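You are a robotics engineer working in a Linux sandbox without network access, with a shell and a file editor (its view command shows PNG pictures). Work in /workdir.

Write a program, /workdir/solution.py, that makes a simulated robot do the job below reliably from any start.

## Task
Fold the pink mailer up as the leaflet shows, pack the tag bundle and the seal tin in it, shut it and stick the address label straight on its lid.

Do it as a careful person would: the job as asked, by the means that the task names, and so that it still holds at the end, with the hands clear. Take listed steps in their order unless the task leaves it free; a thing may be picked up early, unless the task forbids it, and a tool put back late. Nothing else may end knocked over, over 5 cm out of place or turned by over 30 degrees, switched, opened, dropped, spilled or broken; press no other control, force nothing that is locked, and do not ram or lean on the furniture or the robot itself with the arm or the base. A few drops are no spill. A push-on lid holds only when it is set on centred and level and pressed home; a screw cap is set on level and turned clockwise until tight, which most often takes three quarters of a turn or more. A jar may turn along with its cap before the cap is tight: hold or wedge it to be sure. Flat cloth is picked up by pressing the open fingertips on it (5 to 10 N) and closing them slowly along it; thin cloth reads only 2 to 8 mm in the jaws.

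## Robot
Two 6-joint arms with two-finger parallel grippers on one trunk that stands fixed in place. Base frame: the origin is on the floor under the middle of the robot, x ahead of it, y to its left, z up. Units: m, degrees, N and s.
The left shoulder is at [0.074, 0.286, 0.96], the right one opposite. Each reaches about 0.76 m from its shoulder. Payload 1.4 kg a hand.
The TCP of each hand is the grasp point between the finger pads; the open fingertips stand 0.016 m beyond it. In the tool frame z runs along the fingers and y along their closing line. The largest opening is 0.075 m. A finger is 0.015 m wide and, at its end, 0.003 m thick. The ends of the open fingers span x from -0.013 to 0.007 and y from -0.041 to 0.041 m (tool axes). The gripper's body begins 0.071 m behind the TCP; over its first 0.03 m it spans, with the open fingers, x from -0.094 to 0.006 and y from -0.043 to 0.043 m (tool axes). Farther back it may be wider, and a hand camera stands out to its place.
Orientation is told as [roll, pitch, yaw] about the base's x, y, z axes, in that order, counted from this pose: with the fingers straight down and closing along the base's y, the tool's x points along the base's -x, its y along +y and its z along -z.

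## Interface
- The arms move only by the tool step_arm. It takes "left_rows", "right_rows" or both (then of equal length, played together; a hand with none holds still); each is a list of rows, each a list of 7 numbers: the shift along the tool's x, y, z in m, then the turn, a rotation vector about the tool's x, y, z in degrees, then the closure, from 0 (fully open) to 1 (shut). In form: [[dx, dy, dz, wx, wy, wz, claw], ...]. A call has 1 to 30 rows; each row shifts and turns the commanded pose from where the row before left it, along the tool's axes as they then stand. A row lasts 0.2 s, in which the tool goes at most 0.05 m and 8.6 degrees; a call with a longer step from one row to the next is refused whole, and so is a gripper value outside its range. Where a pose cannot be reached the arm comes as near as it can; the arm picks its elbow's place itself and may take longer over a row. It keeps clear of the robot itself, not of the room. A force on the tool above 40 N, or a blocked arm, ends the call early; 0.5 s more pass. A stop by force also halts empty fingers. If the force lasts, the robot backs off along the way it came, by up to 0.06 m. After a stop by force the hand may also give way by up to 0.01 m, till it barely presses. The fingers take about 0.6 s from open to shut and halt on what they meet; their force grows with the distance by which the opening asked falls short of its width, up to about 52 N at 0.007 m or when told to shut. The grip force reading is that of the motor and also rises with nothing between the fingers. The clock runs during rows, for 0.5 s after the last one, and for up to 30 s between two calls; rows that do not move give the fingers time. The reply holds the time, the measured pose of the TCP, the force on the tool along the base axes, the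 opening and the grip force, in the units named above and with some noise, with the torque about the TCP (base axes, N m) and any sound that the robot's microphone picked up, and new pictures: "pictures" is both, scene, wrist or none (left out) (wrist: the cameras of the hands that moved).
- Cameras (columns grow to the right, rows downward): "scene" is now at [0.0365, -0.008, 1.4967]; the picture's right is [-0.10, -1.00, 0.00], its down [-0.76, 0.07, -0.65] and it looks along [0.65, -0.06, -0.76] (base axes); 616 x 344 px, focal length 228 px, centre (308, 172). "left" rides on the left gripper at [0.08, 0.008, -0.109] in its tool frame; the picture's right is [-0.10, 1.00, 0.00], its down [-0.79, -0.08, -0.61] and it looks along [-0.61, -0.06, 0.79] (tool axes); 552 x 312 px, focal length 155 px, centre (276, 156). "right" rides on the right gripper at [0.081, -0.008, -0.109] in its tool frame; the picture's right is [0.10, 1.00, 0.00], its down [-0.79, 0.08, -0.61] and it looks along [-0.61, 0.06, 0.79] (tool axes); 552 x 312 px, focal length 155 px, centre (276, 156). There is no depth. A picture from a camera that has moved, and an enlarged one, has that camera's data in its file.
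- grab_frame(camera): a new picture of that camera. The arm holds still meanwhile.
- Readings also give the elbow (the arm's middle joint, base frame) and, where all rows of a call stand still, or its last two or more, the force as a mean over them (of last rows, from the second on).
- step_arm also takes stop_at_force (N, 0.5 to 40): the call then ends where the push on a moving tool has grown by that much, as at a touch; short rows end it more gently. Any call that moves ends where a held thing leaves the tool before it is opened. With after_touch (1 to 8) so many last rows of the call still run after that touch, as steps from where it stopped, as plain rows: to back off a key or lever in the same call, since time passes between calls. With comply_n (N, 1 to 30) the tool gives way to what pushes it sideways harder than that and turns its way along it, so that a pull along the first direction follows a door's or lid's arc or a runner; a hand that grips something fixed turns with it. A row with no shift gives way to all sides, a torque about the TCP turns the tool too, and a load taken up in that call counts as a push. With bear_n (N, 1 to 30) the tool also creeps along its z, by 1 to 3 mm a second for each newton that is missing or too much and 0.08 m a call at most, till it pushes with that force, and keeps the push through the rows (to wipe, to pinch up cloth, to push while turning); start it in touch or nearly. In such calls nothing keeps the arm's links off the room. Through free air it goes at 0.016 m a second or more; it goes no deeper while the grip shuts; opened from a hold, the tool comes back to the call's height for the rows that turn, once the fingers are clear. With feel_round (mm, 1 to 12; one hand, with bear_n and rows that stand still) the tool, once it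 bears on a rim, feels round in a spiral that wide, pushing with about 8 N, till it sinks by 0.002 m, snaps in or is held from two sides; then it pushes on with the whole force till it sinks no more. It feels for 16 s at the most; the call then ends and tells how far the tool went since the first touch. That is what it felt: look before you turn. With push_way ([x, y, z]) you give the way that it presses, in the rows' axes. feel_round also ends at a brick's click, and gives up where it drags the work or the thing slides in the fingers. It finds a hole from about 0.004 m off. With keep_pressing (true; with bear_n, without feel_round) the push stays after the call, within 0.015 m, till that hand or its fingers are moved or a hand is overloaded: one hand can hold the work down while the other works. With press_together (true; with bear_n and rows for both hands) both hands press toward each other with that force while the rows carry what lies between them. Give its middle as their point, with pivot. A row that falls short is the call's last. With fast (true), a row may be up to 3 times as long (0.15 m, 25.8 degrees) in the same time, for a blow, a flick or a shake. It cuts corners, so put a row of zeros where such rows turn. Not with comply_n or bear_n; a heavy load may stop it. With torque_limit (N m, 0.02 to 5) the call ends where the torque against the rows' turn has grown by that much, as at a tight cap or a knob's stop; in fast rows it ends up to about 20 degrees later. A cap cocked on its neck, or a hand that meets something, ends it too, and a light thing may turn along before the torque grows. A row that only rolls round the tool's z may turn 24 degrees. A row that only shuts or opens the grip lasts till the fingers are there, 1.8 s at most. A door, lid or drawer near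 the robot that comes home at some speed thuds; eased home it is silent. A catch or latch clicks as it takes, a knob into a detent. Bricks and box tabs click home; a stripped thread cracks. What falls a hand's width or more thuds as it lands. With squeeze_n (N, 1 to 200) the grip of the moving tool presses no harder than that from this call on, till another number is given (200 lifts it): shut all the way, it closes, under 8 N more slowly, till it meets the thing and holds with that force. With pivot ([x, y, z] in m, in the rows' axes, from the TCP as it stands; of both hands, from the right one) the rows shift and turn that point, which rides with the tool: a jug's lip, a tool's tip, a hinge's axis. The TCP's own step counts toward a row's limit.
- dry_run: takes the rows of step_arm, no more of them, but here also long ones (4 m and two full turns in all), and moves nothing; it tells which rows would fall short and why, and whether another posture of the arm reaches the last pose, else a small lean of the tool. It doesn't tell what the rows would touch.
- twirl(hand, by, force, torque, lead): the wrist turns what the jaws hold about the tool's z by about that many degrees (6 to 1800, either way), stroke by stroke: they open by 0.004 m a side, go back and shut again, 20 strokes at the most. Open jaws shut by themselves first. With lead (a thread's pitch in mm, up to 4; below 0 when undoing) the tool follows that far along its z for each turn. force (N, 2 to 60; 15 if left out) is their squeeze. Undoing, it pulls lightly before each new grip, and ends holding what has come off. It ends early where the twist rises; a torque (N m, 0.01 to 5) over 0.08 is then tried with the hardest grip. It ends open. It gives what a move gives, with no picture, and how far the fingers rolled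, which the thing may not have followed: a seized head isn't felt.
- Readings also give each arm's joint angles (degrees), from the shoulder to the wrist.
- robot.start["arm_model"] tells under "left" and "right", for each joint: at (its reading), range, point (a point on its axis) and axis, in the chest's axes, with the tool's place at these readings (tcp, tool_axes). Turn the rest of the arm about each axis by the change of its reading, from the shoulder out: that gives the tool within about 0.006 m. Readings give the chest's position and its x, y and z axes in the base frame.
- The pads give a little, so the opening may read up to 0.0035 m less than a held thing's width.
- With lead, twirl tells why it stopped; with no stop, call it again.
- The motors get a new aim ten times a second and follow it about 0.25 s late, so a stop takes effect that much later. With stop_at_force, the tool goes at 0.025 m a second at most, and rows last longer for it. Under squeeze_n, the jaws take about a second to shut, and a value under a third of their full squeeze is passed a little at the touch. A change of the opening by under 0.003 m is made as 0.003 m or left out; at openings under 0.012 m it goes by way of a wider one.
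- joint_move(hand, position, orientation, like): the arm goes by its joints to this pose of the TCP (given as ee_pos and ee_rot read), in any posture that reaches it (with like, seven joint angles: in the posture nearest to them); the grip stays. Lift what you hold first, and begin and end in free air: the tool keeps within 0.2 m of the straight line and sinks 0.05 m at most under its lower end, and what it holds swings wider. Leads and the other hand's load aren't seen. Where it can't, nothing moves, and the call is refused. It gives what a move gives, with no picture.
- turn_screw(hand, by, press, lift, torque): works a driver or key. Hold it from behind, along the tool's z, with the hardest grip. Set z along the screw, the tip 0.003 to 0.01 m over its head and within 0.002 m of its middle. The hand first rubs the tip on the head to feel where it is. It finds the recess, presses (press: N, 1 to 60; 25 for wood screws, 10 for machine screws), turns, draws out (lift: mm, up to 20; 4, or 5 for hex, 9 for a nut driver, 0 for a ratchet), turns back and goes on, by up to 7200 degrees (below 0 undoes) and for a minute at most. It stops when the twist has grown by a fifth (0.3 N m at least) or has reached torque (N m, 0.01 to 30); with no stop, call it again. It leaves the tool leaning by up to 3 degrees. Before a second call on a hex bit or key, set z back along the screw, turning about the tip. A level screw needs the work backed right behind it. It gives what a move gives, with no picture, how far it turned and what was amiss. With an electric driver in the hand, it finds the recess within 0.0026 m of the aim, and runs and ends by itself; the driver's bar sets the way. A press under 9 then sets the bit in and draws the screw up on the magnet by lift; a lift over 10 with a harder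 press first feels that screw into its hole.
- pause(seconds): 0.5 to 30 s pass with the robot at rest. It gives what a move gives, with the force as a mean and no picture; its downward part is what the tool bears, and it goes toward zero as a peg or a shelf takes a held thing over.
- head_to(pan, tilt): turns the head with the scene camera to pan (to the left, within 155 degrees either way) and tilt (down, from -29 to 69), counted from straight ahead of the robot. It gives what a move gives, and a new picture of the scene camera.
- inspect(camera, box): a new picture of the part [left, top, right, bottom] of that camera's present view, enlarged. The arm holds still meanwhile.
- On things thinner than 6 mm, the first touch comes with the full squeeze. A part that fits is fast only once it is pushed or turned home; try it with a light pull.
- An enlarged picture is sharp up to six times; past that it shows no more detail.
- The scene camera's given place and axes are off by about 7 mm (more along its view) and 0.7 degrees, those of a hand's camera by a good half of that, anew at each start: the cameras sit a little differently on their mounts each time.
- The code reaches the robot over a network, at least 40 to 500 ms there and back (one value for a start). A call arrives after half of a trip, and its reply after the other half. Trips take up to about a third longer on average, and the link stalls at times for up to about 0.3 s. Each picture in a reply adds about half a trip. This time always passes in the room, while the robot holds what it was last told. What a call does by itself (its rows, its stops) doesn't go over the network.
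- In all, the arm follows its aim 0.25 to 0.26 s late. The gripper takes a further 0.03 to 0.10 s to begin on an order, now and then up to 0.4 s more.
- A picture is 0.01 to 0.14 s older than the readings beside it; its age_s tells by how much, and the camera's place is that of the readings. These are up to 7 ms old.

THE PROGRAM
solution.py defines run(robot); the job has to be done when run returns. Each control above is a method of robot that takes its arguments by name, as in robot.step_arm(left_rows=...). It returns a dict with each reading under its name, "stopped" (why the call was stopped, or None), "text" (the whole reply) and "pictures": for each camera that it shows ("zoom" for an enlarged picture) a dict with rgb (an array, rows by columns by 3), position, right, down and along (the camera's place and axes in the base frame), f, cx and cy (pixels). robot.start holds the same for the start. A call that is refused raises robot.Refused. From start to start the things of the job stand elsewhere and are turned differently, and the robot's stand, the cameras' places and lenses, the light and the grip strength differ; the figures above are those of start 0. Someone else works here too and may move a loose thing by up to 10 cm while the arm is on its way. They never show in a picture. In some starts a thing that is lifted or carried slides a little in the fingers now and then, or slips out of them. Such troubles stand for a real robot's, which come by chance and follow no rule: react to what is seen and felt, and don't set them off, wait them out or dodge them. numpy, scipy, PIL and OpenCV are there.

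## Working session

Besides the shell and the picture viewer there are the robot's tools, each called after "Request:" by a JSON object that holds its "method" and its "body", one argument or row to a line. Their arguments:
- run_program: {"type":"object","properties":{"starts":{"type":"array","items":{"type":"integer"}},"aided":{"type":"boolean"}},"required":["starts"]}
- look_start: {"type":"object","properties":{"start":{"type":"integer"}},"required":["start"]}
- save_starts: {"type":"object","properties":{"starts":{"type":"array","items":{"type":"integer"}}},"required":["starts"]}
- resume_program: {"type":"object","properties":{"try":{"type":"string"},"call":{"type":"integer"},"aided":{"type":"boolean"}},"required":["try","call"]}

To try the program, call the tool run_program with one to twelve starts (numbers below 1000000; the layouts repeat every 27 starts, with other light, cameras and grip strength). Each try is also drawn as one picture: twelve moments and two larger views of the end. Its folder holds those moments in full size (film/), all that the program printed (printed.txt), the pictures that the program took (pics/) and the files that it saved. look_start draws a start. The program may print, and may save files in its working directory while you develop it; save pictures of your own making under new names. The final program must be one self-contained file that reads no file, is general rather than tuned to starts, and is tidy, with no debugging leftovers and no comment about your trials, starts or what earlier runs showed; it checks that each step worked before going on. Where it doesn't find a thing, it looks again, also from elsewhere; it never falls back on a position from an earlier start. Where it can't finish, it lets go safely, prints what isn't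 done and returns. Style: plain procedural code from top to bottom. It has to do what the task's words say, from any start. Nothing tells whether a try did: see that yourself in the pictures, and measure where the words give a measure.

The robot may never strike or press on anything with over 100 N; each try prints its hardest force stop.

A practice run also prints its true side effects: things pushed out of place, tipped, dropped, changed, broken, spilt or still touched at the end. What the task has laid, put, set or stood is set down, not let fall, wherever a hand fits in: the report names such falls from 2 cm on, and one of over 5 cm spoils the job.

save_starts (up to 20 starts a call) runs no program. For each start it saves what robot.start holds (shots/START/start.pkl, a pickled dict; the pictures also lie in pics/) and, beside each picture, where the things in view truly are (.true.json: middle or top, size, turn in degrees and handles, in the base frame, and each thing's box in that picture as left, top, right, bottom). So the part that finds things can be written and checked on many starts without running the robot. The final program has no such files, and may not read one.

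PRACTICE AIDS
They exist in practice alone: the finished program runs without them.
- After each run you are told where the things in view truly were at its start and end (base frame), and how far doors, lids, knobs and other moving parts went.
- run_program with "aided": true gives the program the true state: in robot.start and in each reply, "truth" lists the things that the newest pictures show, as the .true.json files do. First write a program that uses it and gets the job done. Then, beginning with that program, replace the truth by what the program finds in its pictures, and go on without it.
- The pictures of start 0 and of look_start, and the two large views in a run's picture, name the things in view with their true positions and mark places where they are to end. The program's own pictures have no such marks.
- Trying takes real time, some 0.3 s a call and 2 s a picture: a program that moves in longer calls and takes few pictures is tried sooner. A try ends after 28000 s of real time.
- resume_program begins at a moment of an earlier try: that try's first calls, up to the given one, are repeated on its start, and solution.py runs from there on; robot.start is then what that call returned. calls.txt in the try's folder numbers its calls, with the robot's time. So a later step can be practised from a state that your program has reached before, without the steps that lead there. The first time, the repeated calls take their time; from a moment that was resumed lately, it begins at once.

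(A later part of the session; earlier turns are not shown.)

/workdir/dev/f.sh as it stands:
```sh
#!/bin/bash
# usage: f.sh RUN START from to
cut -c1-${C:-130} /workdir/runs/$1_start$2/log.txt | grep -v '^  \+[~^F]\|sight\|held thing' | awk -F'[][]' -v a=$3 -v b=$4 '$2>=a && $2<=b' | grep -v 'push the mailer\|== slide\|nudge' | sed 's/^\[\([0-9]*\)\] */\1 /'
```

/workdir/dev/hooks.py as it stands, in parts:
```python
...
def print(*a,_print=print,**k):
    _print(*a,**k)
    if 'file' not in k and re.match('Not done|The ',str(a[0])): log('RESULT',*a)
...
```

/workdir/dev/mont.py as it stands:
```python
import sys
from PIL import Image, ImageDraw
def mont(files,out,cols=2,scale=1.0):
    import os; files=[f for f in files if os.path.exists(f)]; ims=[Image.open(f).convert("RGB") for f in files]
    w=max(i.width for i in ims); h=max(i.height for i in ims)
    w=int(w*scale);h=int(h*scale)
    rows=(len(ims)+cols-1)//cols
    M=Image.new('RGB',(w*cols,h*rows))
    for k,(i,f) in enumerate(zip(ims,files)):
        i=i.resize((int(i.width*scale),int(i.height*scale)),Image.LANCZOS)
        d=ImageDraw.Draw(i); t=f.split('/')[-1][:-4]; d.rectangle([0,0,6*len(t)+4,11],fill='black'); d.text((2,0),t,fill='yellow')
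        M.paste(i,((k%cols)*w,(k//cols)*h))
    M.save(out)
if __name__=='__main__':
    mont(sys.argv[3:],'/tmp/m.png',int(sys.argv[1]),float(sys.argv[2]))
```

```bash
cd /workdir; C=200 dev/f.sh 105 139 225 900 | grep -v 'held thing' | head -130
```

```text
225 look (423 220 -78 t0) 0.82 T(420 223 751 -79 t0)  front 45 back 49 lid 7/11 RBE ?/91 RG ?/10 LG 12/26
225 #### bleft  t=552 real=712
225 == fold the left back ear
225 pair 19.0+1.6
225 or 5.8+1.6
225 fold the left back ear cost 7.4
231 hold right lag [-1  3  3] push 6.0
238 bend left lag [-2 -2  2] push 1.5
245 look (424 221 -78 t0) 0.81 T(421 224 751 -79 t0)  front 45 back 54 lid 7/0 RBE ?/93 RG ?/8 LBE 94 LG 12/26
245 #### lean  t=614 real=797
245 == lean the lid back
245 lean the lid back cost 7.2
249 grip right right back ear [ 0.112  0.084 -0.   ] opening 0.0009
252 stopped: stopped in row 1 (right hand): the arm was blocked; the commanded pose is now the measured
252 STOP []
252 SNAG lean the lid back : the arms were stopped: stopped in row 1 (right hand): the arm was blocked; the commanded pose is now the measured one
261 look (424 226 -78 t0) 0.77 T(421 229 751 -78 t0)  front 45 back 63 lid 7 RBE ?/93 RG ?/8 LBE 94 LG 12
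261 == lean the lid back
261 lean the lid back cost 10.5
265 grip left left back ear [-0.112  0.084  0.   ] opening 0.0012
273 bend right lag [0 3 8] push 1.8
281 look (429 219 -75 t0) 0.83 T(426 221 751 -76 t0)  front 45 back 67/71 lid -12/-16 RBE ?/91 RG ?/9 LBE 88 LG 12/26
281 #### fright  t=713 real=966
281 == fold the right front ear
281 pair 0.9+0.2
281 fold the right front ear cost 1.2
285 grip left front [-0.025 -0.088  0.   ] opening 0.0015
291 bend right lag [9 3 4] push 1.5
298 look (449 223 -76 t0) 0.79 T(446 225 751 -76 t0)  front 45 back 62/67 lid -10/-16 RFE 95/99 RBE ?/91 RG ?/8 LBE 88 LG 12/28
298 #### fleft  t=768 real=1083
298 == fold the left front ear
298 pair 9.6+0.2
298 or 3.6+0.2
298 fold the left front ear cost 3.8
303 grip right front [-0.02  -0.088  0.   ] opening 0.0015
309 bend left lag [-4  9  1] push 1.5
317 look (462 231 -77 t0) 0.78 T(460 232 751 -77 t0)  front 46 back 61 lid -10 RFE 95/100 RBE ?/90 RG ?/9 LFE 94 LBE 88 LG 12/27
317 #### sleft  t=826 real=1195
317 == close the left side
317 close the left side cost 0.7
317 hold the mailer cost 23.6
322 grip right front [ 0.02  -0.088  0.   ] opening 0.0015
333 poor look 0.64 T(420 213 751 -91 t1)  front 88 back 59 RFE 95 RBE 87/90 LFE 94 LBE 91 LW 43/46 LG ?/26
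333 look (420 210 -91 t0) 0.64 T(420 213 751 -91 t1)  front 88 back 59 RFE 95 RBE 87/90 LFE 94 LBE 91 LW 43/46 LG ?/26
333 push the back wall upright cost 1.7
384 heard 
394 look (441 214 -91 t0) 0.66 T(439 216 751 -91 t0)  front 53/30 back 64/68 lid -3 RFE 95 RBE ?/91 LFE 90 LBE 88 LW 52/48 LR 30/47 LL 75/63 LG 14/10
395 look (442 214 -91 t0) 0.71 T(439 216 751 -91 t0)  front 53/31 back 64/70 lid -3/-11 RFE 95/100 RBE ?/90 LFE 90 LBE 88/84 LW 52/47 LR 30/45 LL 75/65 LG 14
395 == close the left side
395 close the left side cost 0.7
395 hold the mailer cost 35.5
400 grip right front [ 0.02  -0.088  0.   ] opening 0.0012
403 look (414 210 -90 t0) 0.65 T(411 210 751 -90 t1)  front 90 back 63 RFE 95/88 RBE 87/90 LFE 90 LBE 88 LW 51 LR ?/43 LL 75/66 LG ?/26
403 push the back wall upright cost 1.1
453 heard 
463 look (433 210 -90 t0) 0.70 T(431 213 751 -90 t0)  front 53/38 back 64/69 lid 1/-4 RFE 95 RBE ?/91 LFE 90 LBE 87 LW 52/47 LR 31/50 LL 76/62 LG 12
464 look (433 210 -90 t0) 0.68 T(431 213 751 -90 t0)  front 53/39 back 64/69 lid 1/-6 RFE 95/101 RBE ?/90 LFE 90 LBE 87 LW 52/47 LR 31/47 LL 76/66 LG 12
464 == close the left side
464 close the left side cost 0.7
464 hold the mailer cost 29.1
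469 grip right front [ 0.02  -0.088  0.   ] opening 0.0012
472 look (415 207 -90 t0) 0.68 T(413 208 751 -91 t1)  front 90 back 64 RFE 95/101 RBE 86/90 LFE 90 LBE 87 LW 51 LR ?/44 LL 76/68 LG ?/14
472 push the back wall upright cost 2.3
523 heard 
533 look (431 207 -90 t0) 0.71 T(429 210 751 -90 t0)  front 53/41 back 65/70 lid 0/-4 RFE 95/100 RBE ?/91 LFE 90 LBE 87 LW 52/47 LR 29/47 LL 76/65 LG 14/8
534 look (432 207 -90 t0) 0.72 T(429 210 751 -90 t0)  front 53/39 back 65/70 lid 0/-6 RFE 95 RBE ?/91 LFE 90 LBE 87 LW 52/47 LR 29/47 LL 76/66 LG 14
534 == close the left side
534 close the left side cost 0.7
534 hold the mailer cost 27.2
538 grip right front [ 0.02  -0.088  0.   ] opening 0.0012
541 look (413 210 -90 t0) 0.67 T(411 211 751 -90 t1)  front 90 back 64 lid ?/-3 RFE 95/99 RBE 86/91 LFE 90 LBE 87 LW 51 LR ?/42 LL 76/67 LG ?/13
541 push the back wall upright cost 2.3
589 heard 
599 look (432 212 -89 t0) 0.76 T(430 215 751 -90 t0)  front 53 back 65/70 lid 0/-3 RFE 94 RBE ?/93 LFE 90 LBE 87 LW 52 LR 29/42 LL 77/69 LG 11
600 look (432 212 -89 t0) 0.71 T(430 215 751 -90 t0)  front 53/39 back 65/70 lid 0/-5 RFE 94/99 RBE ?/92 LFE 90 LBE 87 LW 52/48 LR 29/41 LL 77/71 LG 11
600 SNAG fold the mailer up : could not close the left side
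600 #### back  t=1519 real=3018
600 #### half  t=1519 real=3018
600 #### front  t=1519 real=3018
600 #### over  t=1519 real=3018
600 == stand the back wall up
600 pair 12.5+4.2
600 or 12.5+4.2
600 fold the back cost 16.7
606 hold right lag [-3  3  5] push 14.0
613 bend left lag [  4 -14 -23] push 5.6
619 look (387 211 -76 t0) 0.73 T(384 213 751 -76 t0)  front 53 back 76 lid 30 RFE ?/97 RBE ?/90 LFE 94 LBE 88/102 LW 50 LR 30/42 LL 77/68 LG 10
619 == stand the back wall up
619 pair 19.6+2.2
619 or 19.6+2.2
619 fold the back cost 21.8
625 hold right lag [-4  4  8] push 14.0
631 bend left lag [  7  -1 -36] push 5.6
637 poor look 0.15 T(307 175 727 -50 t34)  front ?/25 back 66/146 lid 61/42 tuck -8/0 RFE ?/103 RBE 85/90 LFE 94 LBE 94/102 LW 48/37 LR 30/60 LL 76/62
639 look (302 168 -44 t0) 0.20 T(307 175 727 -50 t34)  front ?/32 back 66/76 lid 61/85 tuck -8/12 RFE ?/106 RBE 85/90 RW ?/9 RG -1/9 LFE 94/76 LBE 94/102 LW 48/10 LR 30/51 LL 76/71
639 == stand the back wall up
639 == move the mailer into place
639 move the mailer cost 72.2
639 SNAG move the mailer into place : found no room to move the mailer
640 poor look 0.21 T(307 175 727 -50 t34)  front ?/24 back 66/82 lid 61/82 tuck -8/10 RFE ?/106 RBE 85/90 RW ?/18 RG -1/9 LFE 94/67 LBE 94/102 LW 48/0 LR 30/44 LL 76/59
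642 look (302 170 -44 t0) 0.20 T(307 175 727 -50 t34)  front ?/30 back 66/77 lid 61/84 tuck -8/13 RFE ?/113 RBE 85/90 RW ?/26 RG -1/9 LFE 94/66 LBE 94/102 LW 48/0 LR 30/57 LL 76 LG -2/18
642 == move the mailer into place
642 move the mailer cost 66.9
642 SNAG move the mailer into place : found no room to move the mailer
643 poor look 0.21 T(307 175 727 -50 t34)  front ?/30 back 66/76 lid 61/84 tuck -8/22 RFE ?/113 RBE 85/90 RW ?/23 LFE 94/39 LBE 94/102 LW 48/0 LR 30/51 LL 76 LG -2/12
645 look (300 172 -43 t0) 0.19 T(307 175 727 -50 t34)  front ?/25 back 66/85 lid 61/97 tuck -8/19 RFE ?/113 RBE 85/66 RW ?/23 RG -1/13 LFE 94/81 LBE 94/102 LW 48/0 LR 30/53 LL 76/80 LG -2/12
645 == move the mailer into place
645 move the mailer cost 43.3
650 grip right front [ 0.025 -0.088  0.   ] opening 0.0
650 SNAG move the mailer into place : the right jaws are empty
656 poor look 0.26 T(306 175 727 -51 t34)  front ?/27 back 66/79 lid 61/85 tuck -8/0 RFE ?/120 RBE 85/57 RW ?/14 RG -1/13 LFE 94/48 LBE 94/102 LW 48/0 LR 30/44 LL 76/80 LG -2/12
658 look (291 180 -44 t0) 0.26 T(306 175 727 -51 t34)  front ?/27 back 66/79 lid 61/85 tuck -8/0 RFE ?/120 RBE 85/57 RW ?/14 RG -1/13 LFE 94/48 LBE 94/102 LW 48/0 LR 30/44 LL 76/80 LG -2/12
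658 == move the mailer into place
658 move the mailer cost 81.2
658 SNAG move the mailer into place : found no room to move the mailer
659 poor look 0.20 T(306 175 727 -51 t34)  front ?/28 back 66/78 lid 61/86 tuck -8/0 RFE ?/123 RBE 85/58 RW ?/16 RG -1/24 LFE 94/36 LBE 94/102 LW 48/0 LR 30/47 LL 76 LG -2/9
661 look (289 178 -44 t0) 0.22 T(306 175 727 -51 t34)  front ?/29 back 66/77 lid 61/88 tuck -8/0 RFE ?/120 RBE 85/56 RW ?/11 RG -1/14 LFE 94/16 LBE 94/102 LW 48/0 LR 30/44 LL 76/80 LG -2/15
661 SNAG stand the back wall up : could not move the mailer into place
662 poor look 0.24 T(306 175 727 -51 t34)  front ?/31 back 66/76 lid 61/87 tuck -8/0 RFE ?/120 RBE 85/56 RW ?/10 RG -1/13 LFE 94/16 LBE 94/102 LW 48/0 LR 30/43 LL 76 LG -2/15
664 look (290 178 -44 t0) 0.23 T(306 175 727 -51 t34)  front ?/31 back 66/76 lid 61/87 tuck -8/0 RFE ?/121 RBE 85/53 RW ?/9 RG -1/16 LFE 94/16 LBE 94/102 LW 48/0 LR 30/58 LL 76 LG -2/15
664 == stand the back wall up
664 == move the mailer into place
664 move the mailer cost 76.5
664 SNAG move the mailer into place : found no room to move the mailer
665 poor look 0.20 T(306 175 727 -51 t34)  front ?/32 back 66/75 lid 61/88 tuck -8/0 RFE ?/121 RBE 85/52 RW ?/15 RG -1/16 LFE 94/16 LBE 94/102 LW 48/0 LR 30/52 LL 76 LG -2/13
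667 look (290 178 -44 t0) 0.24 T(306 175 727 -51 t34)  front ?/31 back 66/76 lid 61/90 tuck -8/0 RFE ?/96 RBE 85/52 RW ?/14 RG -1/16 LFE 94/13 LBE 94/102 LW 48/0 LR 30/46 LL 76 LG -2/12
667 == move the mailer into place
667 move the mailer cost 76.2
667 SNAG move the mailer into place : found no room to move the mailer
668 poor look 0.15 T(306 175 727 -51 t34)  front ?/29 back 66/81 lid 61/82 tuck -8/0 RFE ?/105 RBE 85/65 RW ?/16 RG -1/22 LFE 94/13 LBE 94/102 LW 48/0 LR 30/46 LL 76
```

```bash
cd /workdir; C=200 dev/f.sh 105 139 130 225 | grep -v 'held thing' | head -60; for d in runs/10[345]_start*/; do echo -n "$(basename $d) "; for t in bright bleft lean fright sleft; do grep -B1 -m1 "#### $t" $d/log.txt | head -1 | grep -o 'back [0-9?/]*\( lid [-0-9?/]*\)\?' | tr '\n' '|'; done; echo; done
```

```text
136 look (408 208 -68 t0) 0.67 T(407 211 751 -69 t0)  back 28 LG 12/25
136 #### half  t=268 real=335
136 == raise the back wall
136 pair 5.1+1.5
136 or 5.1+1.5
136 fold the back cost 6.7
142 hold right lag [0 0 3] push 14.0
147 bend left lag [0 3 0] push 0.9
153 look (409 207 -68 t0) 0.71 T(408 211 751 -69 t0)  back 54 LG 12/0
153 #### front  t=326 real=409
153 == raise the front wall
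153 tip the mailer cost 0.1
161 look (430 216 -68 t51) 0.84 T(428 219 795 -69 t51)  back 51 LG 12
161 pinch the front wall cost 2.6
165 opening right 0.0012
170 look (427 218 -77 t0) 0.81 T(424 221 751 -77 t0)  front 45 back 51 LG 12/27
170 #### over  t=379 real=475
170 == stand the back wall up
170 pair 13.0+2.5
170 or 13.0+2.5
170 fold the back cost 15.4
176 hold right lag [-2  5  5] push 14.0
181 bend left lag [ 1 10 -4] push 2.6
187 look (420 221 -79 t0) 0.79 T(417 223 751 -79 t0)  front 45 back 86/90 lid 9/5 LG 12
187 #### bright  t=439 real=562
187 == fold the right back ear
187 pair 12.9+1.1
187 or 4.4+1.5
187 fold the right back ear cost 6.0
192 hold left lag [0 1 1] push 6.0
199 bend right lag [0 2 7] push 1.5
206 look (421 221 -78 t0) 0.80 T(418 223 751 -79 t0)  front 45 back 48 lid 7 RBE ?/72 RG ?/8 LG 12/26
206 == fold the right back ear farther
206 pair 4.8+0.1
206 fold the right back ear cost 4.9
211 hold left lag [0 3 1] push 6.0
218 bend right lag [ 3 -4  1] push 1.5
225 look (423 220 -78 t0) 0.82 T(420 223 751 -79 t0)  front 45 back 49 lid 7/11 RBE ?/91 RG ?/10 LG 12/26
225 #### bleft  t=552 real=712
225 == fold the left back ear
225 pair 19.0+1.6
225 or 5.8+1.6
225 fold the left back ear cost 7.4
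103_start108 back 86|back 64/68 lid -0/-5|back 68/74 lid -0/-10|back 74/79 lid -0/-7|
103_start109 back 89|back 70/74 lid -1/-5|back 68 lid -1|back 77/81 lid -15/-20|back 76 lid -14/-17|
103_start110 back 89|back 66 lid 0/-4|back 66/70 lid 0/-7|back 72/79 lid -10/-16|back 76 lid -8/-13|
103_start111 back 86/90 lid 7/3|back 65 lid 5|back 66/74 lid 5/-3|back 76/81 lid -16/-25|back 75 lid -14|
103_start112 back 87 lid 14|back 64/69 lid 12/8|back 64/71 lid 12/2|back 72/77 lid -12/-17|back 73 lid -10|
103_start113 back 87/91 lid 2/-3|back 61/65|back 65/69 lid -0|back 74/79 lid -14/-21|back 74 lid ?/-15|
103_start114 
103_start115 back 88 lid 13|back 65 lid 10|back 68/75 lid 10/1|back 76/82 lid -18/-24|back 74 lid -16|
103_start116 back 87 lid 8|back 65 lid 5|back 69/75 lid 5/-3|back 78/84 lid -17/-25|back 74 lid -16|
103_start117 back 83 lid -14|back 63 lid ?/-13|back 69 lid -16|back 73 lid ?/-20|
103_start118 back 88|back 67 lid -0|back 69/75 lid -0/-9|back 77/82 lid -21/-29|back 76 lid -19/-23|
103_start119 back 87|back 68|back 65|back 74/78 lid -10/-16|back 75 lid -9|
104_start120 back 88|back 63/68 lid 0/-4|back 69/75 lid 0/-7|back 78 lid -17/-23|back 77 lid -16|
104_start121 back 89 lid 11|back 69/73 lid 9/1|back 69/74 lid 9/-0|back 77/81 lid -17/-24|back 75/79 lid ?/-18|
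104_start122 back 87|back 63|back 64|back 72/77 lid -14/-22|back 75 lid -13/-17|
104_start123 back 89|back 68|back 68/73 lid 0/-6|back 76 lid -15|back 77 lid -13/-20|
104_start124 back 86 lid 8|back 67 lid 7/1|back 65/70 lid 7/-1|back 73/79 lid ?/-22|back 74 lid ?/-15|
104_start125 back 87/93|back 64/68 lid ?/4|back 64/71|back 74/78 lid ?/-20|back 75 lid ?/-18|
104_start126 
104_start127 back 88 lid 8|back 68 lid 6|back 72 lid 6/2|back 80 lid -21|back 75 lid -19|
104_start128 back 88 lid 5|back 68 lid 4|back 65 lid 3|back 73/78 lid -13/-19|back 75 lid -12/-21|
104_start129 back 87|back 67|back 64|back 73/78 lid -11/-17|back 74 lid -10|
104_start130 
104_start131 
105_start132 back 91|back 69|back 69 lid ?/-6|back 77 lid ?/-15|back 77 lid ?/-16|
105_start133 back 85/89|back 69/75 lid -1/-8|back 69/73 lid -1/-9|back 72/80 lid -0/-10|
105_start134 back 89 lid 7|back 66/71 lid 5/-2|back 67/76 lid 5/-6|back 77/81 lid -15/-24|back 76 lid -14/-22|
105_start139 back 86/90 lid 9/5|back 49 lid 7/11|back 54 lid 7/0|back 67/71 lid -12/-16|back 61 lid -10|
105_start141 back 88/96 lid 9/-1|back 66/75 lid 7/-3|back 72/78 lid 7/-1|back 78 lid -22|back 74 lid -19|
105_start145 back 87 lid 10|back 65/69 lid 8/3|back 69/74 lid 8/1|back 78/82 lid -18/-25|back 74 lid -16/-20|
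105_start146 back 88|back 63/67 lid 0/-6|back 66/72 lid 0/-8|back 75/79 lid -13/-18|back 75/79 lid ?/-19|
105_start147 back 87 lid 13/9|back 68 lid 11|back 68 lid 11|back 75/81 lid -17/-26|back 75 lid ?/-21|
105_start149 back 88 lid 14/10|back 66 lid 12/9|back 66 lid 12|back 75/81 lid -11/-19|back 74 lid -10/-16|
105_start153 back 87|back 66|back 68/74 lid -0/-9|back 76|
105_start157 back 89|back 72|back 66 lid -1|back 75/79 lid -14/-18|back 75/79 lid ?/-15|
105_start158 back 88|back 66/71 lid -0/-4|back 69 lid -0/-7|back 76/80 lid -15/-24|back 75 lid -14/-18|
```

```bash
cd /workdir; ls runs/105_start132/film runs/105_start139/v*; python3 dev/mont.py 3 0.8 runs/105_start132/film/*0[3-8]*.png 2>&1 | tail -1
```

```text
runs/105_start139/v070_001_look.jpg
runs/105_start139/v074_002_room.jpg
runs/105_start139/v075_003_look.jpg
runs/105_start139/v087_004_look.jpg
runs/105_start139/v099_005_look.jpg
runs/105_start139/v106_006_seesaw.jpg
runs/105_start139/v108_007_seesaw.jpg
runs/105_start139/v110_008_seesaw.jpg
runs/105_start139/v119_009_look.jpg
runs/105_start139/v136_010_look.jpg
runs/105_start139/v153_011_look.jpg
runs/105_start139/v161_012_look.jpg
runs/105_start139/v170_013_look.jpg
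runs/105_start139/v187_014_look.jpg
runs/105_start139/v206_015_look.jpg
runs/105_start139/v225_016_look.jpg
runs/105_start139/v245_017_look.jpg
runs/105_start139/v261_018_look.jpg
runs/105_start139/v281_019_look.jpg
runs/105_start139/v298_020_look.jpg
runs/105_start139/v317_021_look.jpg
runs/105_start139/v333_022_look.jpg
runs/105_start139/v394_023_look.jpg
runs/105_start139/v395_024_look.jpg
runs/105_start139/v403_025_look.jpg
runs/105_start139/v463_026_look.jpg
runs/105_start139/v464_027_look.jpg
runs/105_start139/v472_028_look.jpg
runs/105_start139/v533_029_look.jpg
runs/105_start139/v534_030_look.jpg
runs/105_start139/v541_031_look.jpg
runs/105_start139/v599_032_look.jpg
runs/105_start139/v600_033_look.jpg
runs/105_start139/v619_034_look.jpg
runs/105_start139/v639_035_look.jpg
runs/105_start139/v642_036_look.jpg
runs/105_start139/v645_037_look.jpg
runs/105_start139/v658_038_look.jpg
runs/105_start139/v661_039_look.jpg
runs/105_start139/v664_040_look.jpg
runs/105_start139/v667_041_look.jpg
runs/105_start139/v670_042_look.jpg
runs/105_start139/v681_043_look.jpg
runs/105_start139/v684_044_look.jpg
runs/105_start139/v687_045_look.jpg
runs/105_start139/views.pkl

runs/105_start132/film:
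00_0s.png
01_36s.png
02_99s.png
03_151s.png
04_246s.png
05_400s.png
06_631s.png
07_780s.png
08_966s.png
09_1200s.png
10_1509s.png
11_1706s.png
```

```bash
cd /workdir; for d in runs/10[345]_start*/; do echo -n "$(basename $d) "; grep 'push the back wall upright cost\|SOUND.*click\|held thing\|\] heard\|#### s[lr]' $d/log.txt | sed 's/\] push the back.*/U/; s/\] *SOUND.*/C/; s/\] *stopped: stopped in row \([0-9]*\).*/h\1/; s/\] heard.*/./; s/\] #### s\(.\).*/ \1:/; s/^\[//' | tr '\n' ' ' | cut -c1-170; echo; done
```

```text
103_start108 256 l: 271U 286h5 288h11 291C 291. 301 r: 326h6 328h3 332C 332h4 333. 

103_start109 396 l: 412U 425h1 428h5 430h3 431h11 434C 434. 444 r: 470h3 471h8 475C 475h3 476. 

103_start110 306 l: 322U 337h6 342h4 346C 346h3 347. 357 r: 382h6 384h4 385h7 386C 386. 

103_start111 295 l: 310U 325h7 327h9 328h1 332C 332h4 333. 343 r: 368h6 370h4 371h7 375C 375h4 376. 

103_start112 315 l: 331U 345h6 347h3 348h12 352C 352h4 353. 363 r: 409h8 411C 411. 

103_start113 358 l: 373U 388h6 393h4 397h4 400C 400. 401h4 411 r: 437h5 439h8 443h4 446C 446. 

103_start114 
103_start115 343 l: 358U 373h5 375h4 376h10 377h1 381C 381h3 382. 392 r: 417h5 419h3 423C 423h4 424. 

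103_start116 274 l: 290U 305h5 307h4 308h11 312C 312h4 313. 322 r: 347h6 349h4 352C 352. 

103_start117 317 l: 333U 348h6 350h10 351C 351. 361 r: 386h7 388h4 392h4 396h4 399C 399. 

103_start118 275 l: 291U 304U 317U 330U 

103_start119 387 l: 403U 418h6 420h9 424C 424h3 425. 435 r: 460h6 462h4 463h10 467C 467h4 468. 

104_start120 293 l: 309U 324h5 326h4 327h12 328h1 332C 332h4 333. 343 r: 368h5 370h3 371h8 375C 375h4 376. 

104_start121 296 l: 312U 328h5 332C 332. 342 r: 367h6 369h11 373h4 377h4 381C 381h5 382. 

104_start122 297 l: 313U 328h5 330h3 331C 331. 341 r: 366h4 368h8 371C 371. 

104_start123 267 l: 283U 298h5 300h4 301h10 304C 304. 313 r: 338h5 340h4 341h7 345C 345h4 346. 

104_start124 293 l: 309U 324h5 326h11 329C 329. 339 r: 364h5 366h3 368C 368. 

104_start125 313 l: 329U 344h5 346h4 347h10 351h4 355C 355h4 356. 366 r: 391h6 393h4 394h7 398C 398h4 399. 

104_start126 
104_start127 362 l: 378U 392h5 394h8 398C 398h4 399. 409 r: 435h5 437h4 440C 440. 

104_start128 279 l: 295U 308h1 311h6 313h8 317C 317h4 318. 328 r: 353h6 355h4 356h11 357h1 361h4 365C 365h4 366. 

104_start129 278 l: 294U 309h6 314h4 318C 318h4 319. 329 r: 355h7 357h3 361h4 365h4 368C 368. 

104_start130 
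104_start131 
105_start132 286 l: 301U 315h5 317h7 321h4 325h4 329h6 334h3 338h3 342h5 344h8 345h7 349h3 353h3 354. 372U 384h5 386h8 390h4 394h3 398h5 400h8 404h3 408h3 412h5 414h8 418h3 422h3 423.

105_start133 252 l: 268U 282h6 284h10 288C 288h4 289. 299 r: 324h7 326h8 330C 330h4 331. 

105_start134 306 l: 321U 334h1 337h6 339h8 343h4 346C 346. 356 r: 381h6 383h4 384h7 388C 388h4 389. 618h7 

105_start139 317 l: 333U 358h5 360h4 361h13 365h4 369h3 373h6 375h4 379h4 383h3 384. 403U 419h4 420h2 424h4 425h6 429h5 431h8 435h3 439h3 443h6 448h3 452h4 453. 472U 482h3 489h4 490h3

105_start141 372 l: 388U 400h2 403h5 405h4 406C 406. 416 r: 441h6 442h9 444h3 445h8 446C 446. 

105_start145 316 l: 331U 345h6 347h4 348C 348. 358 r: 383h6 385h4 386h7 390C 390h4 391. 

105_start146 329 l: 345U 360h5 362h9 365C 365. 375 r: 400h5 402h4 406C 406h4 407. 

105_start147 290 l: 305U 320h5 322h4 323h10 327C 327h4 328. 338 r: 363h4 365h4 366h7 369C 369. 

105_start149 267 l: 283U 298h6 300h3 303C 303. 313 r: 338h6 340h10 344C 344h4 345. 

105_start153 274 l: 290U 304h7 306h4 307h10 311C 311h3 312. 322 r: 347h7 374h5 376h8 379C 379. 

105_start157 369 l: 385U 400h5 402h9 406C 406h4 407. 418 r: 443h6 445h4 446h10 450C 450h3 452. 

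105_start158 285 l: 301U 315h5 317h3 318h11 321C 321. 331 r: 356h5 358h3 359h7 363C 363h4 364. 
```

```bash
cd /workdir; python3 dev/mont.py 2 1 runs/105_start132/film/07_780s.png runs/105_start132/film/08_966s.png runs/105_start132/film/09_1200s.png runs/105_start132/film/10_1509s.png; python3 -c "
from PIL import Image; print(Image.open('/tmp/m.png').size)"
```

```text
(1280, 800)
```

View /tmp/m.png

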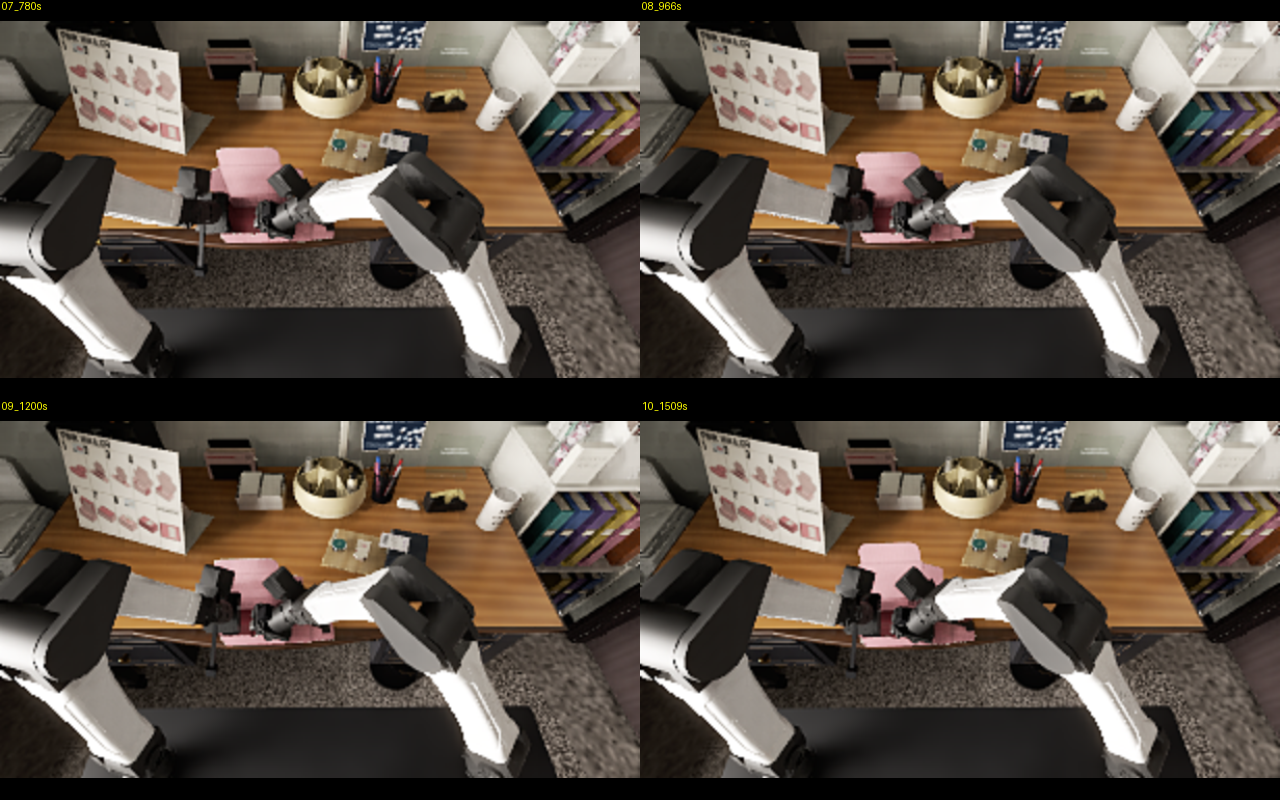

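```bash
cd /workdir; C=190 dev/f.sh 105 158 505 640 | grep -v 'held thing' | head -90
```

```text
505 poor look 0.63 T(377 154 751 -140 t0)  lid ?/-11 RG ?/96 LG 94
506 look (389 141 -143 t0) 0.65 T(377 154 751 -140 t0)  lid ?/-11 RG ?/96 LG 94
506 == move the mailer into place
506 move the mailer cost 0.0
509 grip left front [-0.025 -0.088  0.   ] opening 0.0015
515 poor look 0.53 T(379 145 751 178 t0)  lid ?/-11 RG 92 LG ?/97
516 look (391 131 177 t0) 0.53 T(379 145 751 178 t0)  lid ?/-11 RG 92 LG ?/97
522 lid left lag [-1 -2 -3] push 0.0
523 poor look 0.52 T(376 130 751 178 t0)  lid 49/53 tuck 6/0 RG 92/96 LG 94
523 look (388 115 177 t0) 0.52 T(376 130 751 178 t0)  lid 49/53 tuck 6/0 RG 92/96 LG 94
528 hold right lag [1 1 4] push 8.0
540 poor look 0.50 T(375 120 751 179 t0)  lid 55/59 tuck 37/25 RG 92/98 LG ?/97
541 look (388 105 176 t0) 0.67 T(375 120 751 179 t0)  lid 55 tuck 37 RG 92 LG ?/97
541 #### curl  t=1212 real=2056
541 == tuck the lid in
550 curl left lag [ 3 -9 -1] push 3.1
557 poor look 0.55 T(374 120 751 180 t0)  lid 54/61 tuck 68/63 RG 92/99 LG ?/97
558 look (387 106 178 t0) 0.70 T(374 120 751 180 t0)  lid 54 tuck 68 RG 92 LG ?/98
565 tuck left lag [-2 -1  1] push 1.5
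566 tuck left lag [-3 -2 -2] push 2.5
567 tuck left lag [-3 -1  1] push 2.5
568 tuck left lag [-3  1  2] push 2.2
569 tuck left lag [-3  1  4] push 1.8
570 tuck left lag [-3 -1  3] push 1.0
571 tuck left lag [-2  0  3] push 2.0
572 tuck left lag [-2 -1 -6] push 4.0
573 tuck left lag [-2 -2 -5] push 8.0
578 poor look 0.55 T(373 122 751 -179 t0)  lid 84 tuck 95/83 RG 92/107 LG ?/98
579 look (386 108 179 t0) 0.71 T(373 122 751 -179 t0)  lid 84/80 tuck 95/110 RG 92/107 LG ?/98
579 == tuck the lid in
588 tuck left lag [ 0 -9 -2] push 1.5
589 tuck left lag [  1 -14  -6] push 2.5
590 tuck left lag [  1 -12  -6] push 2.5
591 tuck left lag [ 2 -7 -4] push 2.2
592 tuck left lag [ 2 -9 -5] push 1.8
593 tuck left lag [ 2 -2 -5] push 1.0
594 tuck left lag [  1   5 -16] push 2.0
595 tuck left lag [  2   5 -25] push 4.0
596 tuck left lag [  2   6 -24] push 8.0
601 poor look 0.51 T(374 114 751 -178 t0)  lid 82 tuck 97/82 RG 92/108 LG ?/98
602 look (385 100 -179 t0) 0.51 T(374 114 751 -178 t0)  lid 82 tuck 97/82 RG 92/108 LG ?/98
602 == tuck the lid in
611 tuck left lag [-2 -4  2] push 1.5
612 tuck left lag [-2  7 -1] push 2.5
613 tuck left lag [-2  7  2] push 2.5
614 tuck left lag [-2  6  4] push 2.2
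615 tuck left lag [-2  3  3] push 1.8
616 tuck left lag [0 1 4] push 1.0
617 tuck left lag [1 1 2] push 2.0
618 tuck left lag [ 0  0 -6] push 4.0
619 tuck left lag [ 0  1 -6] push 8.0
624 poor look 0.54 T(373 114 751 -177 t0)  lid 83 tuck 95/84 RG 92/108 LG ?/98
625 look (385 99 -179 t0) 0.53 T(373 114 751 -177 t0)  lid 83 tuck 95/85 RG 92/108 LG ?/98
625 == tuck the lid in
634 tuck left lag [ 0 -6  1] push 1.5
635 tuck left lag [  0 -11  -3] push 2.5
636 tuck left lag [  0 -10  -2] push 2.5
637 tuck left lag [ 0 -6 -1] push 2.2
638 tuck left lag [ 0 -9 -4] push 1.8
639 tuck left lag [ 1 -5 -8] push 1.0
640 tuck left lag [  1 -16 -25] push 2.0
```

```bash
cd /workdir; for d in runs/10[345]_start*/; do grep -q '#### curl' $d/log.txt || continue; echo "$(basename $d) "; sed -n '/#### curl/,/#### label/p' $d/log.txt | grep 'look\|lag' | grep -v poor | head -16 | sed 's/^\[[0-9]*\] *//; s/ push [0-9.]*//; s/tuck left lag //; s/ t0)/)/g; s/ [LR]G [-0-9?/]*//g; s/look //; s/  */ /g; s/\[ /[/g' | tr '\n' ' ' | cut -c1-420; echo; done
```

```text
103_start108 
curl left lag [4 -9 1] (394 123 176) 0.74 T(390 119 751 176) lid 53 tuck 68 [-1 -1 2] [-2 -3 1] [-2 -2 2] [-2 0 5] [-3 -2 4] [-2 0 7] [-2 0 6] [-2 2 5] [-2 3 6] (393 122 177) 0.61 T(390 118 751 176) lid 92 tuck 88/102 

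103_start109 
curl left lag [1 -8 1] (389 124 177) 0.71 T(385 127 751 177) lid 55 tuck 66 [-1 -1 1] [-1 -1 -2] [-2 -2 0] [-2 1 3] [-2 0 4] [0 1 4] [0 -1 4] [0 1 3] [0 2 4] (388 124 177) 0.61 T(384 126 751 177) lid 92 tuck 88/102 

103_start110 
curl left lag [2 -9 0] (388 118 176) 0.66 T(397 117 751 176) lid 52 tuck 67 [-1 -2 1] [-1 -5 -2] [-2 -5 -1] [-2 -3 3] [-2 -3 2] [-3 -3 2] [-3 -1 2] [-4 0 4] [-4 1 5] (387 116 177) 0.65 T(397 115 751 177) lid 91 tuck 88/93 

103_start111 
curl left lag [2 -9 0] (390 123 178) 0.70 T(379 129 751 178) lid 55/51 tuck 64 [-2 0 -1] [-2 0 -1] [-2 1 2] [-3 1 2] [-2 1 3] [-2 0 3] [-2 0 4] [-2 3 4] [-2 3 5] (391 124 178) 0.64 T(379 129 751 179) lid 92 tuck 88/96 

103_start112 
curl left lag [1 -8 0] (409 118 177) 0.59 T(407 118 751 176) lid 51 tuck 64/56 [-1 -2 1] [-2 -4 -1] [-2 -4 0] [-3 -2 2] [-2 -4 1] [-1 -2 2] [-2 -1 4] [-3 1 4] [-3 2 5] (408 118 178) 0.66 T(406 118 751 177) lid 92 tuck 88 

103_start113 
curl left lag [2 -8 0] (407 119 178) 0.70 T(411 127 751 179) lid 52/57 tuck 66/62 [-3 0 2] [-4 -4 -2] [-4 -3 0] [-4 -1 2] [-3 -2 1] [-1 0 2] [-1 1 3] [-1 4 4] [-1 5 5] (406 116 180) 0.64 T(410 125 751 179) lid 92 tuck 88/84 

103_start115 
curl left lag [2 -9 1] (390 121 178) 0.67 T(389 114 751 176) lid 55 tuck 64 [-2 -1 1] [-2 -3 -2] [-3 -3 -1] [-2 0 2] [-2 -1 2] [0 -1 1] [-1 0 4] [-1 2 3] [-1 3 4] (390 119 178) 0.62 T(389 112 751 176) lid 92 tuck 88 

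103_start116 
curl left lag [-2 -8 2] (388 116 175) 0.77 T(386 110 751 174) lid 54 tuck 65 [-1 -1 0] [-1 -2 -2] [-2 -1 -1] [-1 2 1] [-2 -1 1] [-2 0 3] [-1 1 3] [-2 3 3] [-1 3 4] (386 117 175) 0.59 T(385 110 751 174) lid 92 tuck 88/102 

103_start117 
curl left lag [4 -8 1] (390 124 175) 0.75 T(392 127 751 175) lid 52 tuck 68 [-4 0 2] [-4 0 1] [-5 0 4] [-4 1 5] [-4 0 6] [-5 0 6] [-5 0 5] [-5 2 6] [-5 3 6] (389 123 176) 0.64 T(392 127 751 175) lid 92 tuck 88/105 

104_start121 
curl left lag [3 -6 1] (391 140 175) 0.80 T(393 134 751 174) lid 55 tuck 65 [0 -1 4] [1 -2 0] [0 -1 3] [0 0 3] [0 -1 4] [-2 -2 5] [-2 0 5] [-2 2 2] [-1 2 3] (389 138 176) 0.67 T(393 132 751 174) lid 92 tuck 88/93 

104_start122 
curl left lag [0 -2 4] (384 121 171) 0.64 T(386 117 751 171) lid 55 tuck 58 (384 121 171) 0.65 T(386 117 751 171) lid 55 tuck 58 [2 0 -4] [1 1 -6] [1 1 -4] [0 4 -1] [0 3 -2] [0 3 0] [1 3 -1] [1 5 0] [1 6 1] (383 119 170) 0.61 T(384 114 751 170) lid 55 tuck 50 (383 119 171) 0.66 T(384 114 751 170) lid 55 tuck 50 (383 119 170) 0.62 T(384 114 751 170) lid 55 tuck 50 

104_start123 
curl left lag [2 -8 1] (388 123 174) 0.70 T(392 117 751 172) lid 55 tuck 67 [0 -1 2] [0 -3 -3] [-1 -3 -1] [-1 -1 1] [-1 -1 2] [-1 -2 3] [-1 -1 3] [-1 1 3] [-1 2 4] (385 119 173) 0.61 T(390 114 751 171) lid 92 tuck 88/105 

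104_start124 
curl left lag [0 -7 1] (394 120 176) 0.61 T(382 128 751 178) lid 55 tuck 64 [-2 -2 2] [-2 -1 -1] [-2 -1 2] [-2 1 3] [-2 0 5] [-1 1 5] [0 1 5] [0 4 5] [0 4 6] (390 120 176) 0.68 T(381 128 751 178) lid 92 tuck 88/93 

104_start125 
curl left lag [0 -6 2] (391 123 174) 0.77 T(406 115 751 173) lid 55 tuck 67 [-2 -1 4] [-1 0 0] [-2 0 2] [-2 1 4] [-2 0 4] [-3 -1 5] [-2 0 5] [-3 2 5] [-3 2 7] (389 123 175) 0.69 T(406 115 751 173) lid 92 tuck 88/99 

104_start127 
curl left lag [2 -7 2] (414 137 176) 0.77 T(418 124 751 174) lid 52 tuck 64 [0 -1 2] [0 -2 -1] [-1 -3 -1] [-1 -1 1] [-1 0 2] [-2 -3 4] [-1 -1 3] [-1 0 2] [-1 1 3] (413 139 176) 0.66 T(419 126 751 173) lid 92 tuck 88/102 

104_start128 
curl left lag [1 -8 0] (389 122 176) 0.74 T(391 117 751 175) lid 55 tuck 67 [-2 -2 1] [-1 -2 -2] [-2 -1 1] [-2 1 3] [-2 -1 2] [-3 -1 3] [-2 1 4] [-2 3 5] [-2 3 5] (387 120 176) 0.67 T(390 115 751 175) lid 92 tuck 88 

105_start133 
curl left lag [0 -8 3] (390 121 176) 0.72 T(396 128 751 176) lid 55 tuck 68 [-1 -2 1] [0 -3 -3] [-1 -2 -1] [-1 0 2] [-2 1 4] [-3 -1 4] [-2 0 4] [-2 3 5] [-2 3 6] (388 121 177) 0.68 T(396 127 751 177) lid 92 tuck 88 

105_start134 
[0 2 0] [0 3 -2] [-1 3 0] [-1 3 1] [-1 2 1] [-1 1 3] [-1 0 -1] [-1 -1 -10] [-2 -1 -9] (389 125 175) 0.68 T(405 126 751 175) lid 80/75 tuck 98/109 [1 -8 -2] [2 -13 -6] [1 -11 -6] [1 -10 -7] [1 -14 -10] [1 -3 -13] 

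105_start141 
curl left lag [-3 -8 3] (419 153 177) 0.69 T(405 167 751 179) lid 55/51 tuck 43 [0 -2 2] [1 -6 -1] [1 -9 -1] [1 -5 1] [1 -5 1] [1 5 7] [2 5 6] [3 5 -2] [3 5 -1] (419 145 177) 0.73 T(405 159 751 179) lid 55 tuck 43 curl left lag [0 -7 3] (417 136 177) 0.70 T(403 151 751 179) lid 55/50 tuck 56 [-1 0 0] [-2 4 -3] 

105_start145 
curl left lag [1 -8 1] (390 126 177) 0.71 T(394 125 751 176) lid 54 tuck 67 [-1 -2 0] [-1 -2 -2] [-1 -2 -1] [-1 0 4] [-2 -1 2] [-3 -1 2] [-3 -1 3] [-2 1 4] [-3 1 5] (389 128 177) 0.67 T(394 127 751 177) lid 91 tuck 88/99 

105_start146 
curl left lag [2 -3 2] (404 101 179) 0.68 T(411 104 751 179) lid 55 tuck 67/63 [-4 -1 2] [-4 0 -2] [-5 0 1] [-5 1 3] [-5 -1 2] [-4 -2 3] [-4 0 4] [-5 2 5] [-4 3 6] (403 101 -178) 0.77 T(409 105 751 -178) lid 92 tuck 88 

105_start147 
curl left lag [0 -4 3] (386 111 178) 0.73 T(384 112 751 178) lid 55 tuck 61 [-2 0 1] [-1 -2 -3] [-2 -1 0] [-2 0 3] [-3 0 5] [-1 -1 3] [-1 0 3] [-1 3 4] [-1 2 4] (386 111 179) 0.71 T(384 113 751 179) lid 91 tuck 88 

105_start149 
curl left lag [-1 -8 3] (392 129 177) 0.78 T(394 125 751 177) lid 55 tuck 70 [-1 -3 0] [-2 -4 -3] [-2 -4 -1] [-2 -2 2] [-2 -1 2] [-3 -1 2] [-1 -1 3] [-2 1 5] [-2 2 6] (390 132 176) 0.67 T(394 128 751 176) lid 92 tuck 88/105 

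105_start153 
curl left lag [1 -3 3] (390 120 174) 0.79 T(392 125 751 175) lid 54 tuck 67 [-2 -1 2] [-2 1 -2] [-3 1 1] [-3 2 5] [-3 1 4] [-2 -1 6] [-2 0 5] [-2 3 6] [-2 4 7] (389 120 175) 0.67 T(391 125 751 175) lid 92 tuck 88 

105_start157 
curl left lag [0 -8 1] (375 151 180) 0.74 T(364 163 751 -179) lid 53 tuck 68 [1 -1 0] [0 -4 -4] [0 -2 -2] [1 1 1] [1 1 1] [0 -1 1] [0 1 3] [1 4 5] [1 3 6] (375 152 -179) 0.64 T(363 164 751 -178) lid 91 tuck 88 

105_start158 
curl left lag [3 -9 -1] (387 106 178) 0.70 T(374 120 751 180) lid 54 tuck 68 [-2 -1 1] [-3 -2 -2] [-3 -1 1] [-3 1 2] [-3 1 4] [-3 -1 3] [-2 0 3] [-2 -1 -6] [-2 -2 -5] (386 108 179) 0.71 T(373 122 751 -179) lid 84/80 tuck 95/110 [0 -9 -2] [1 -14 -6] [1 -12 -6] [2 -7 -4] 
```

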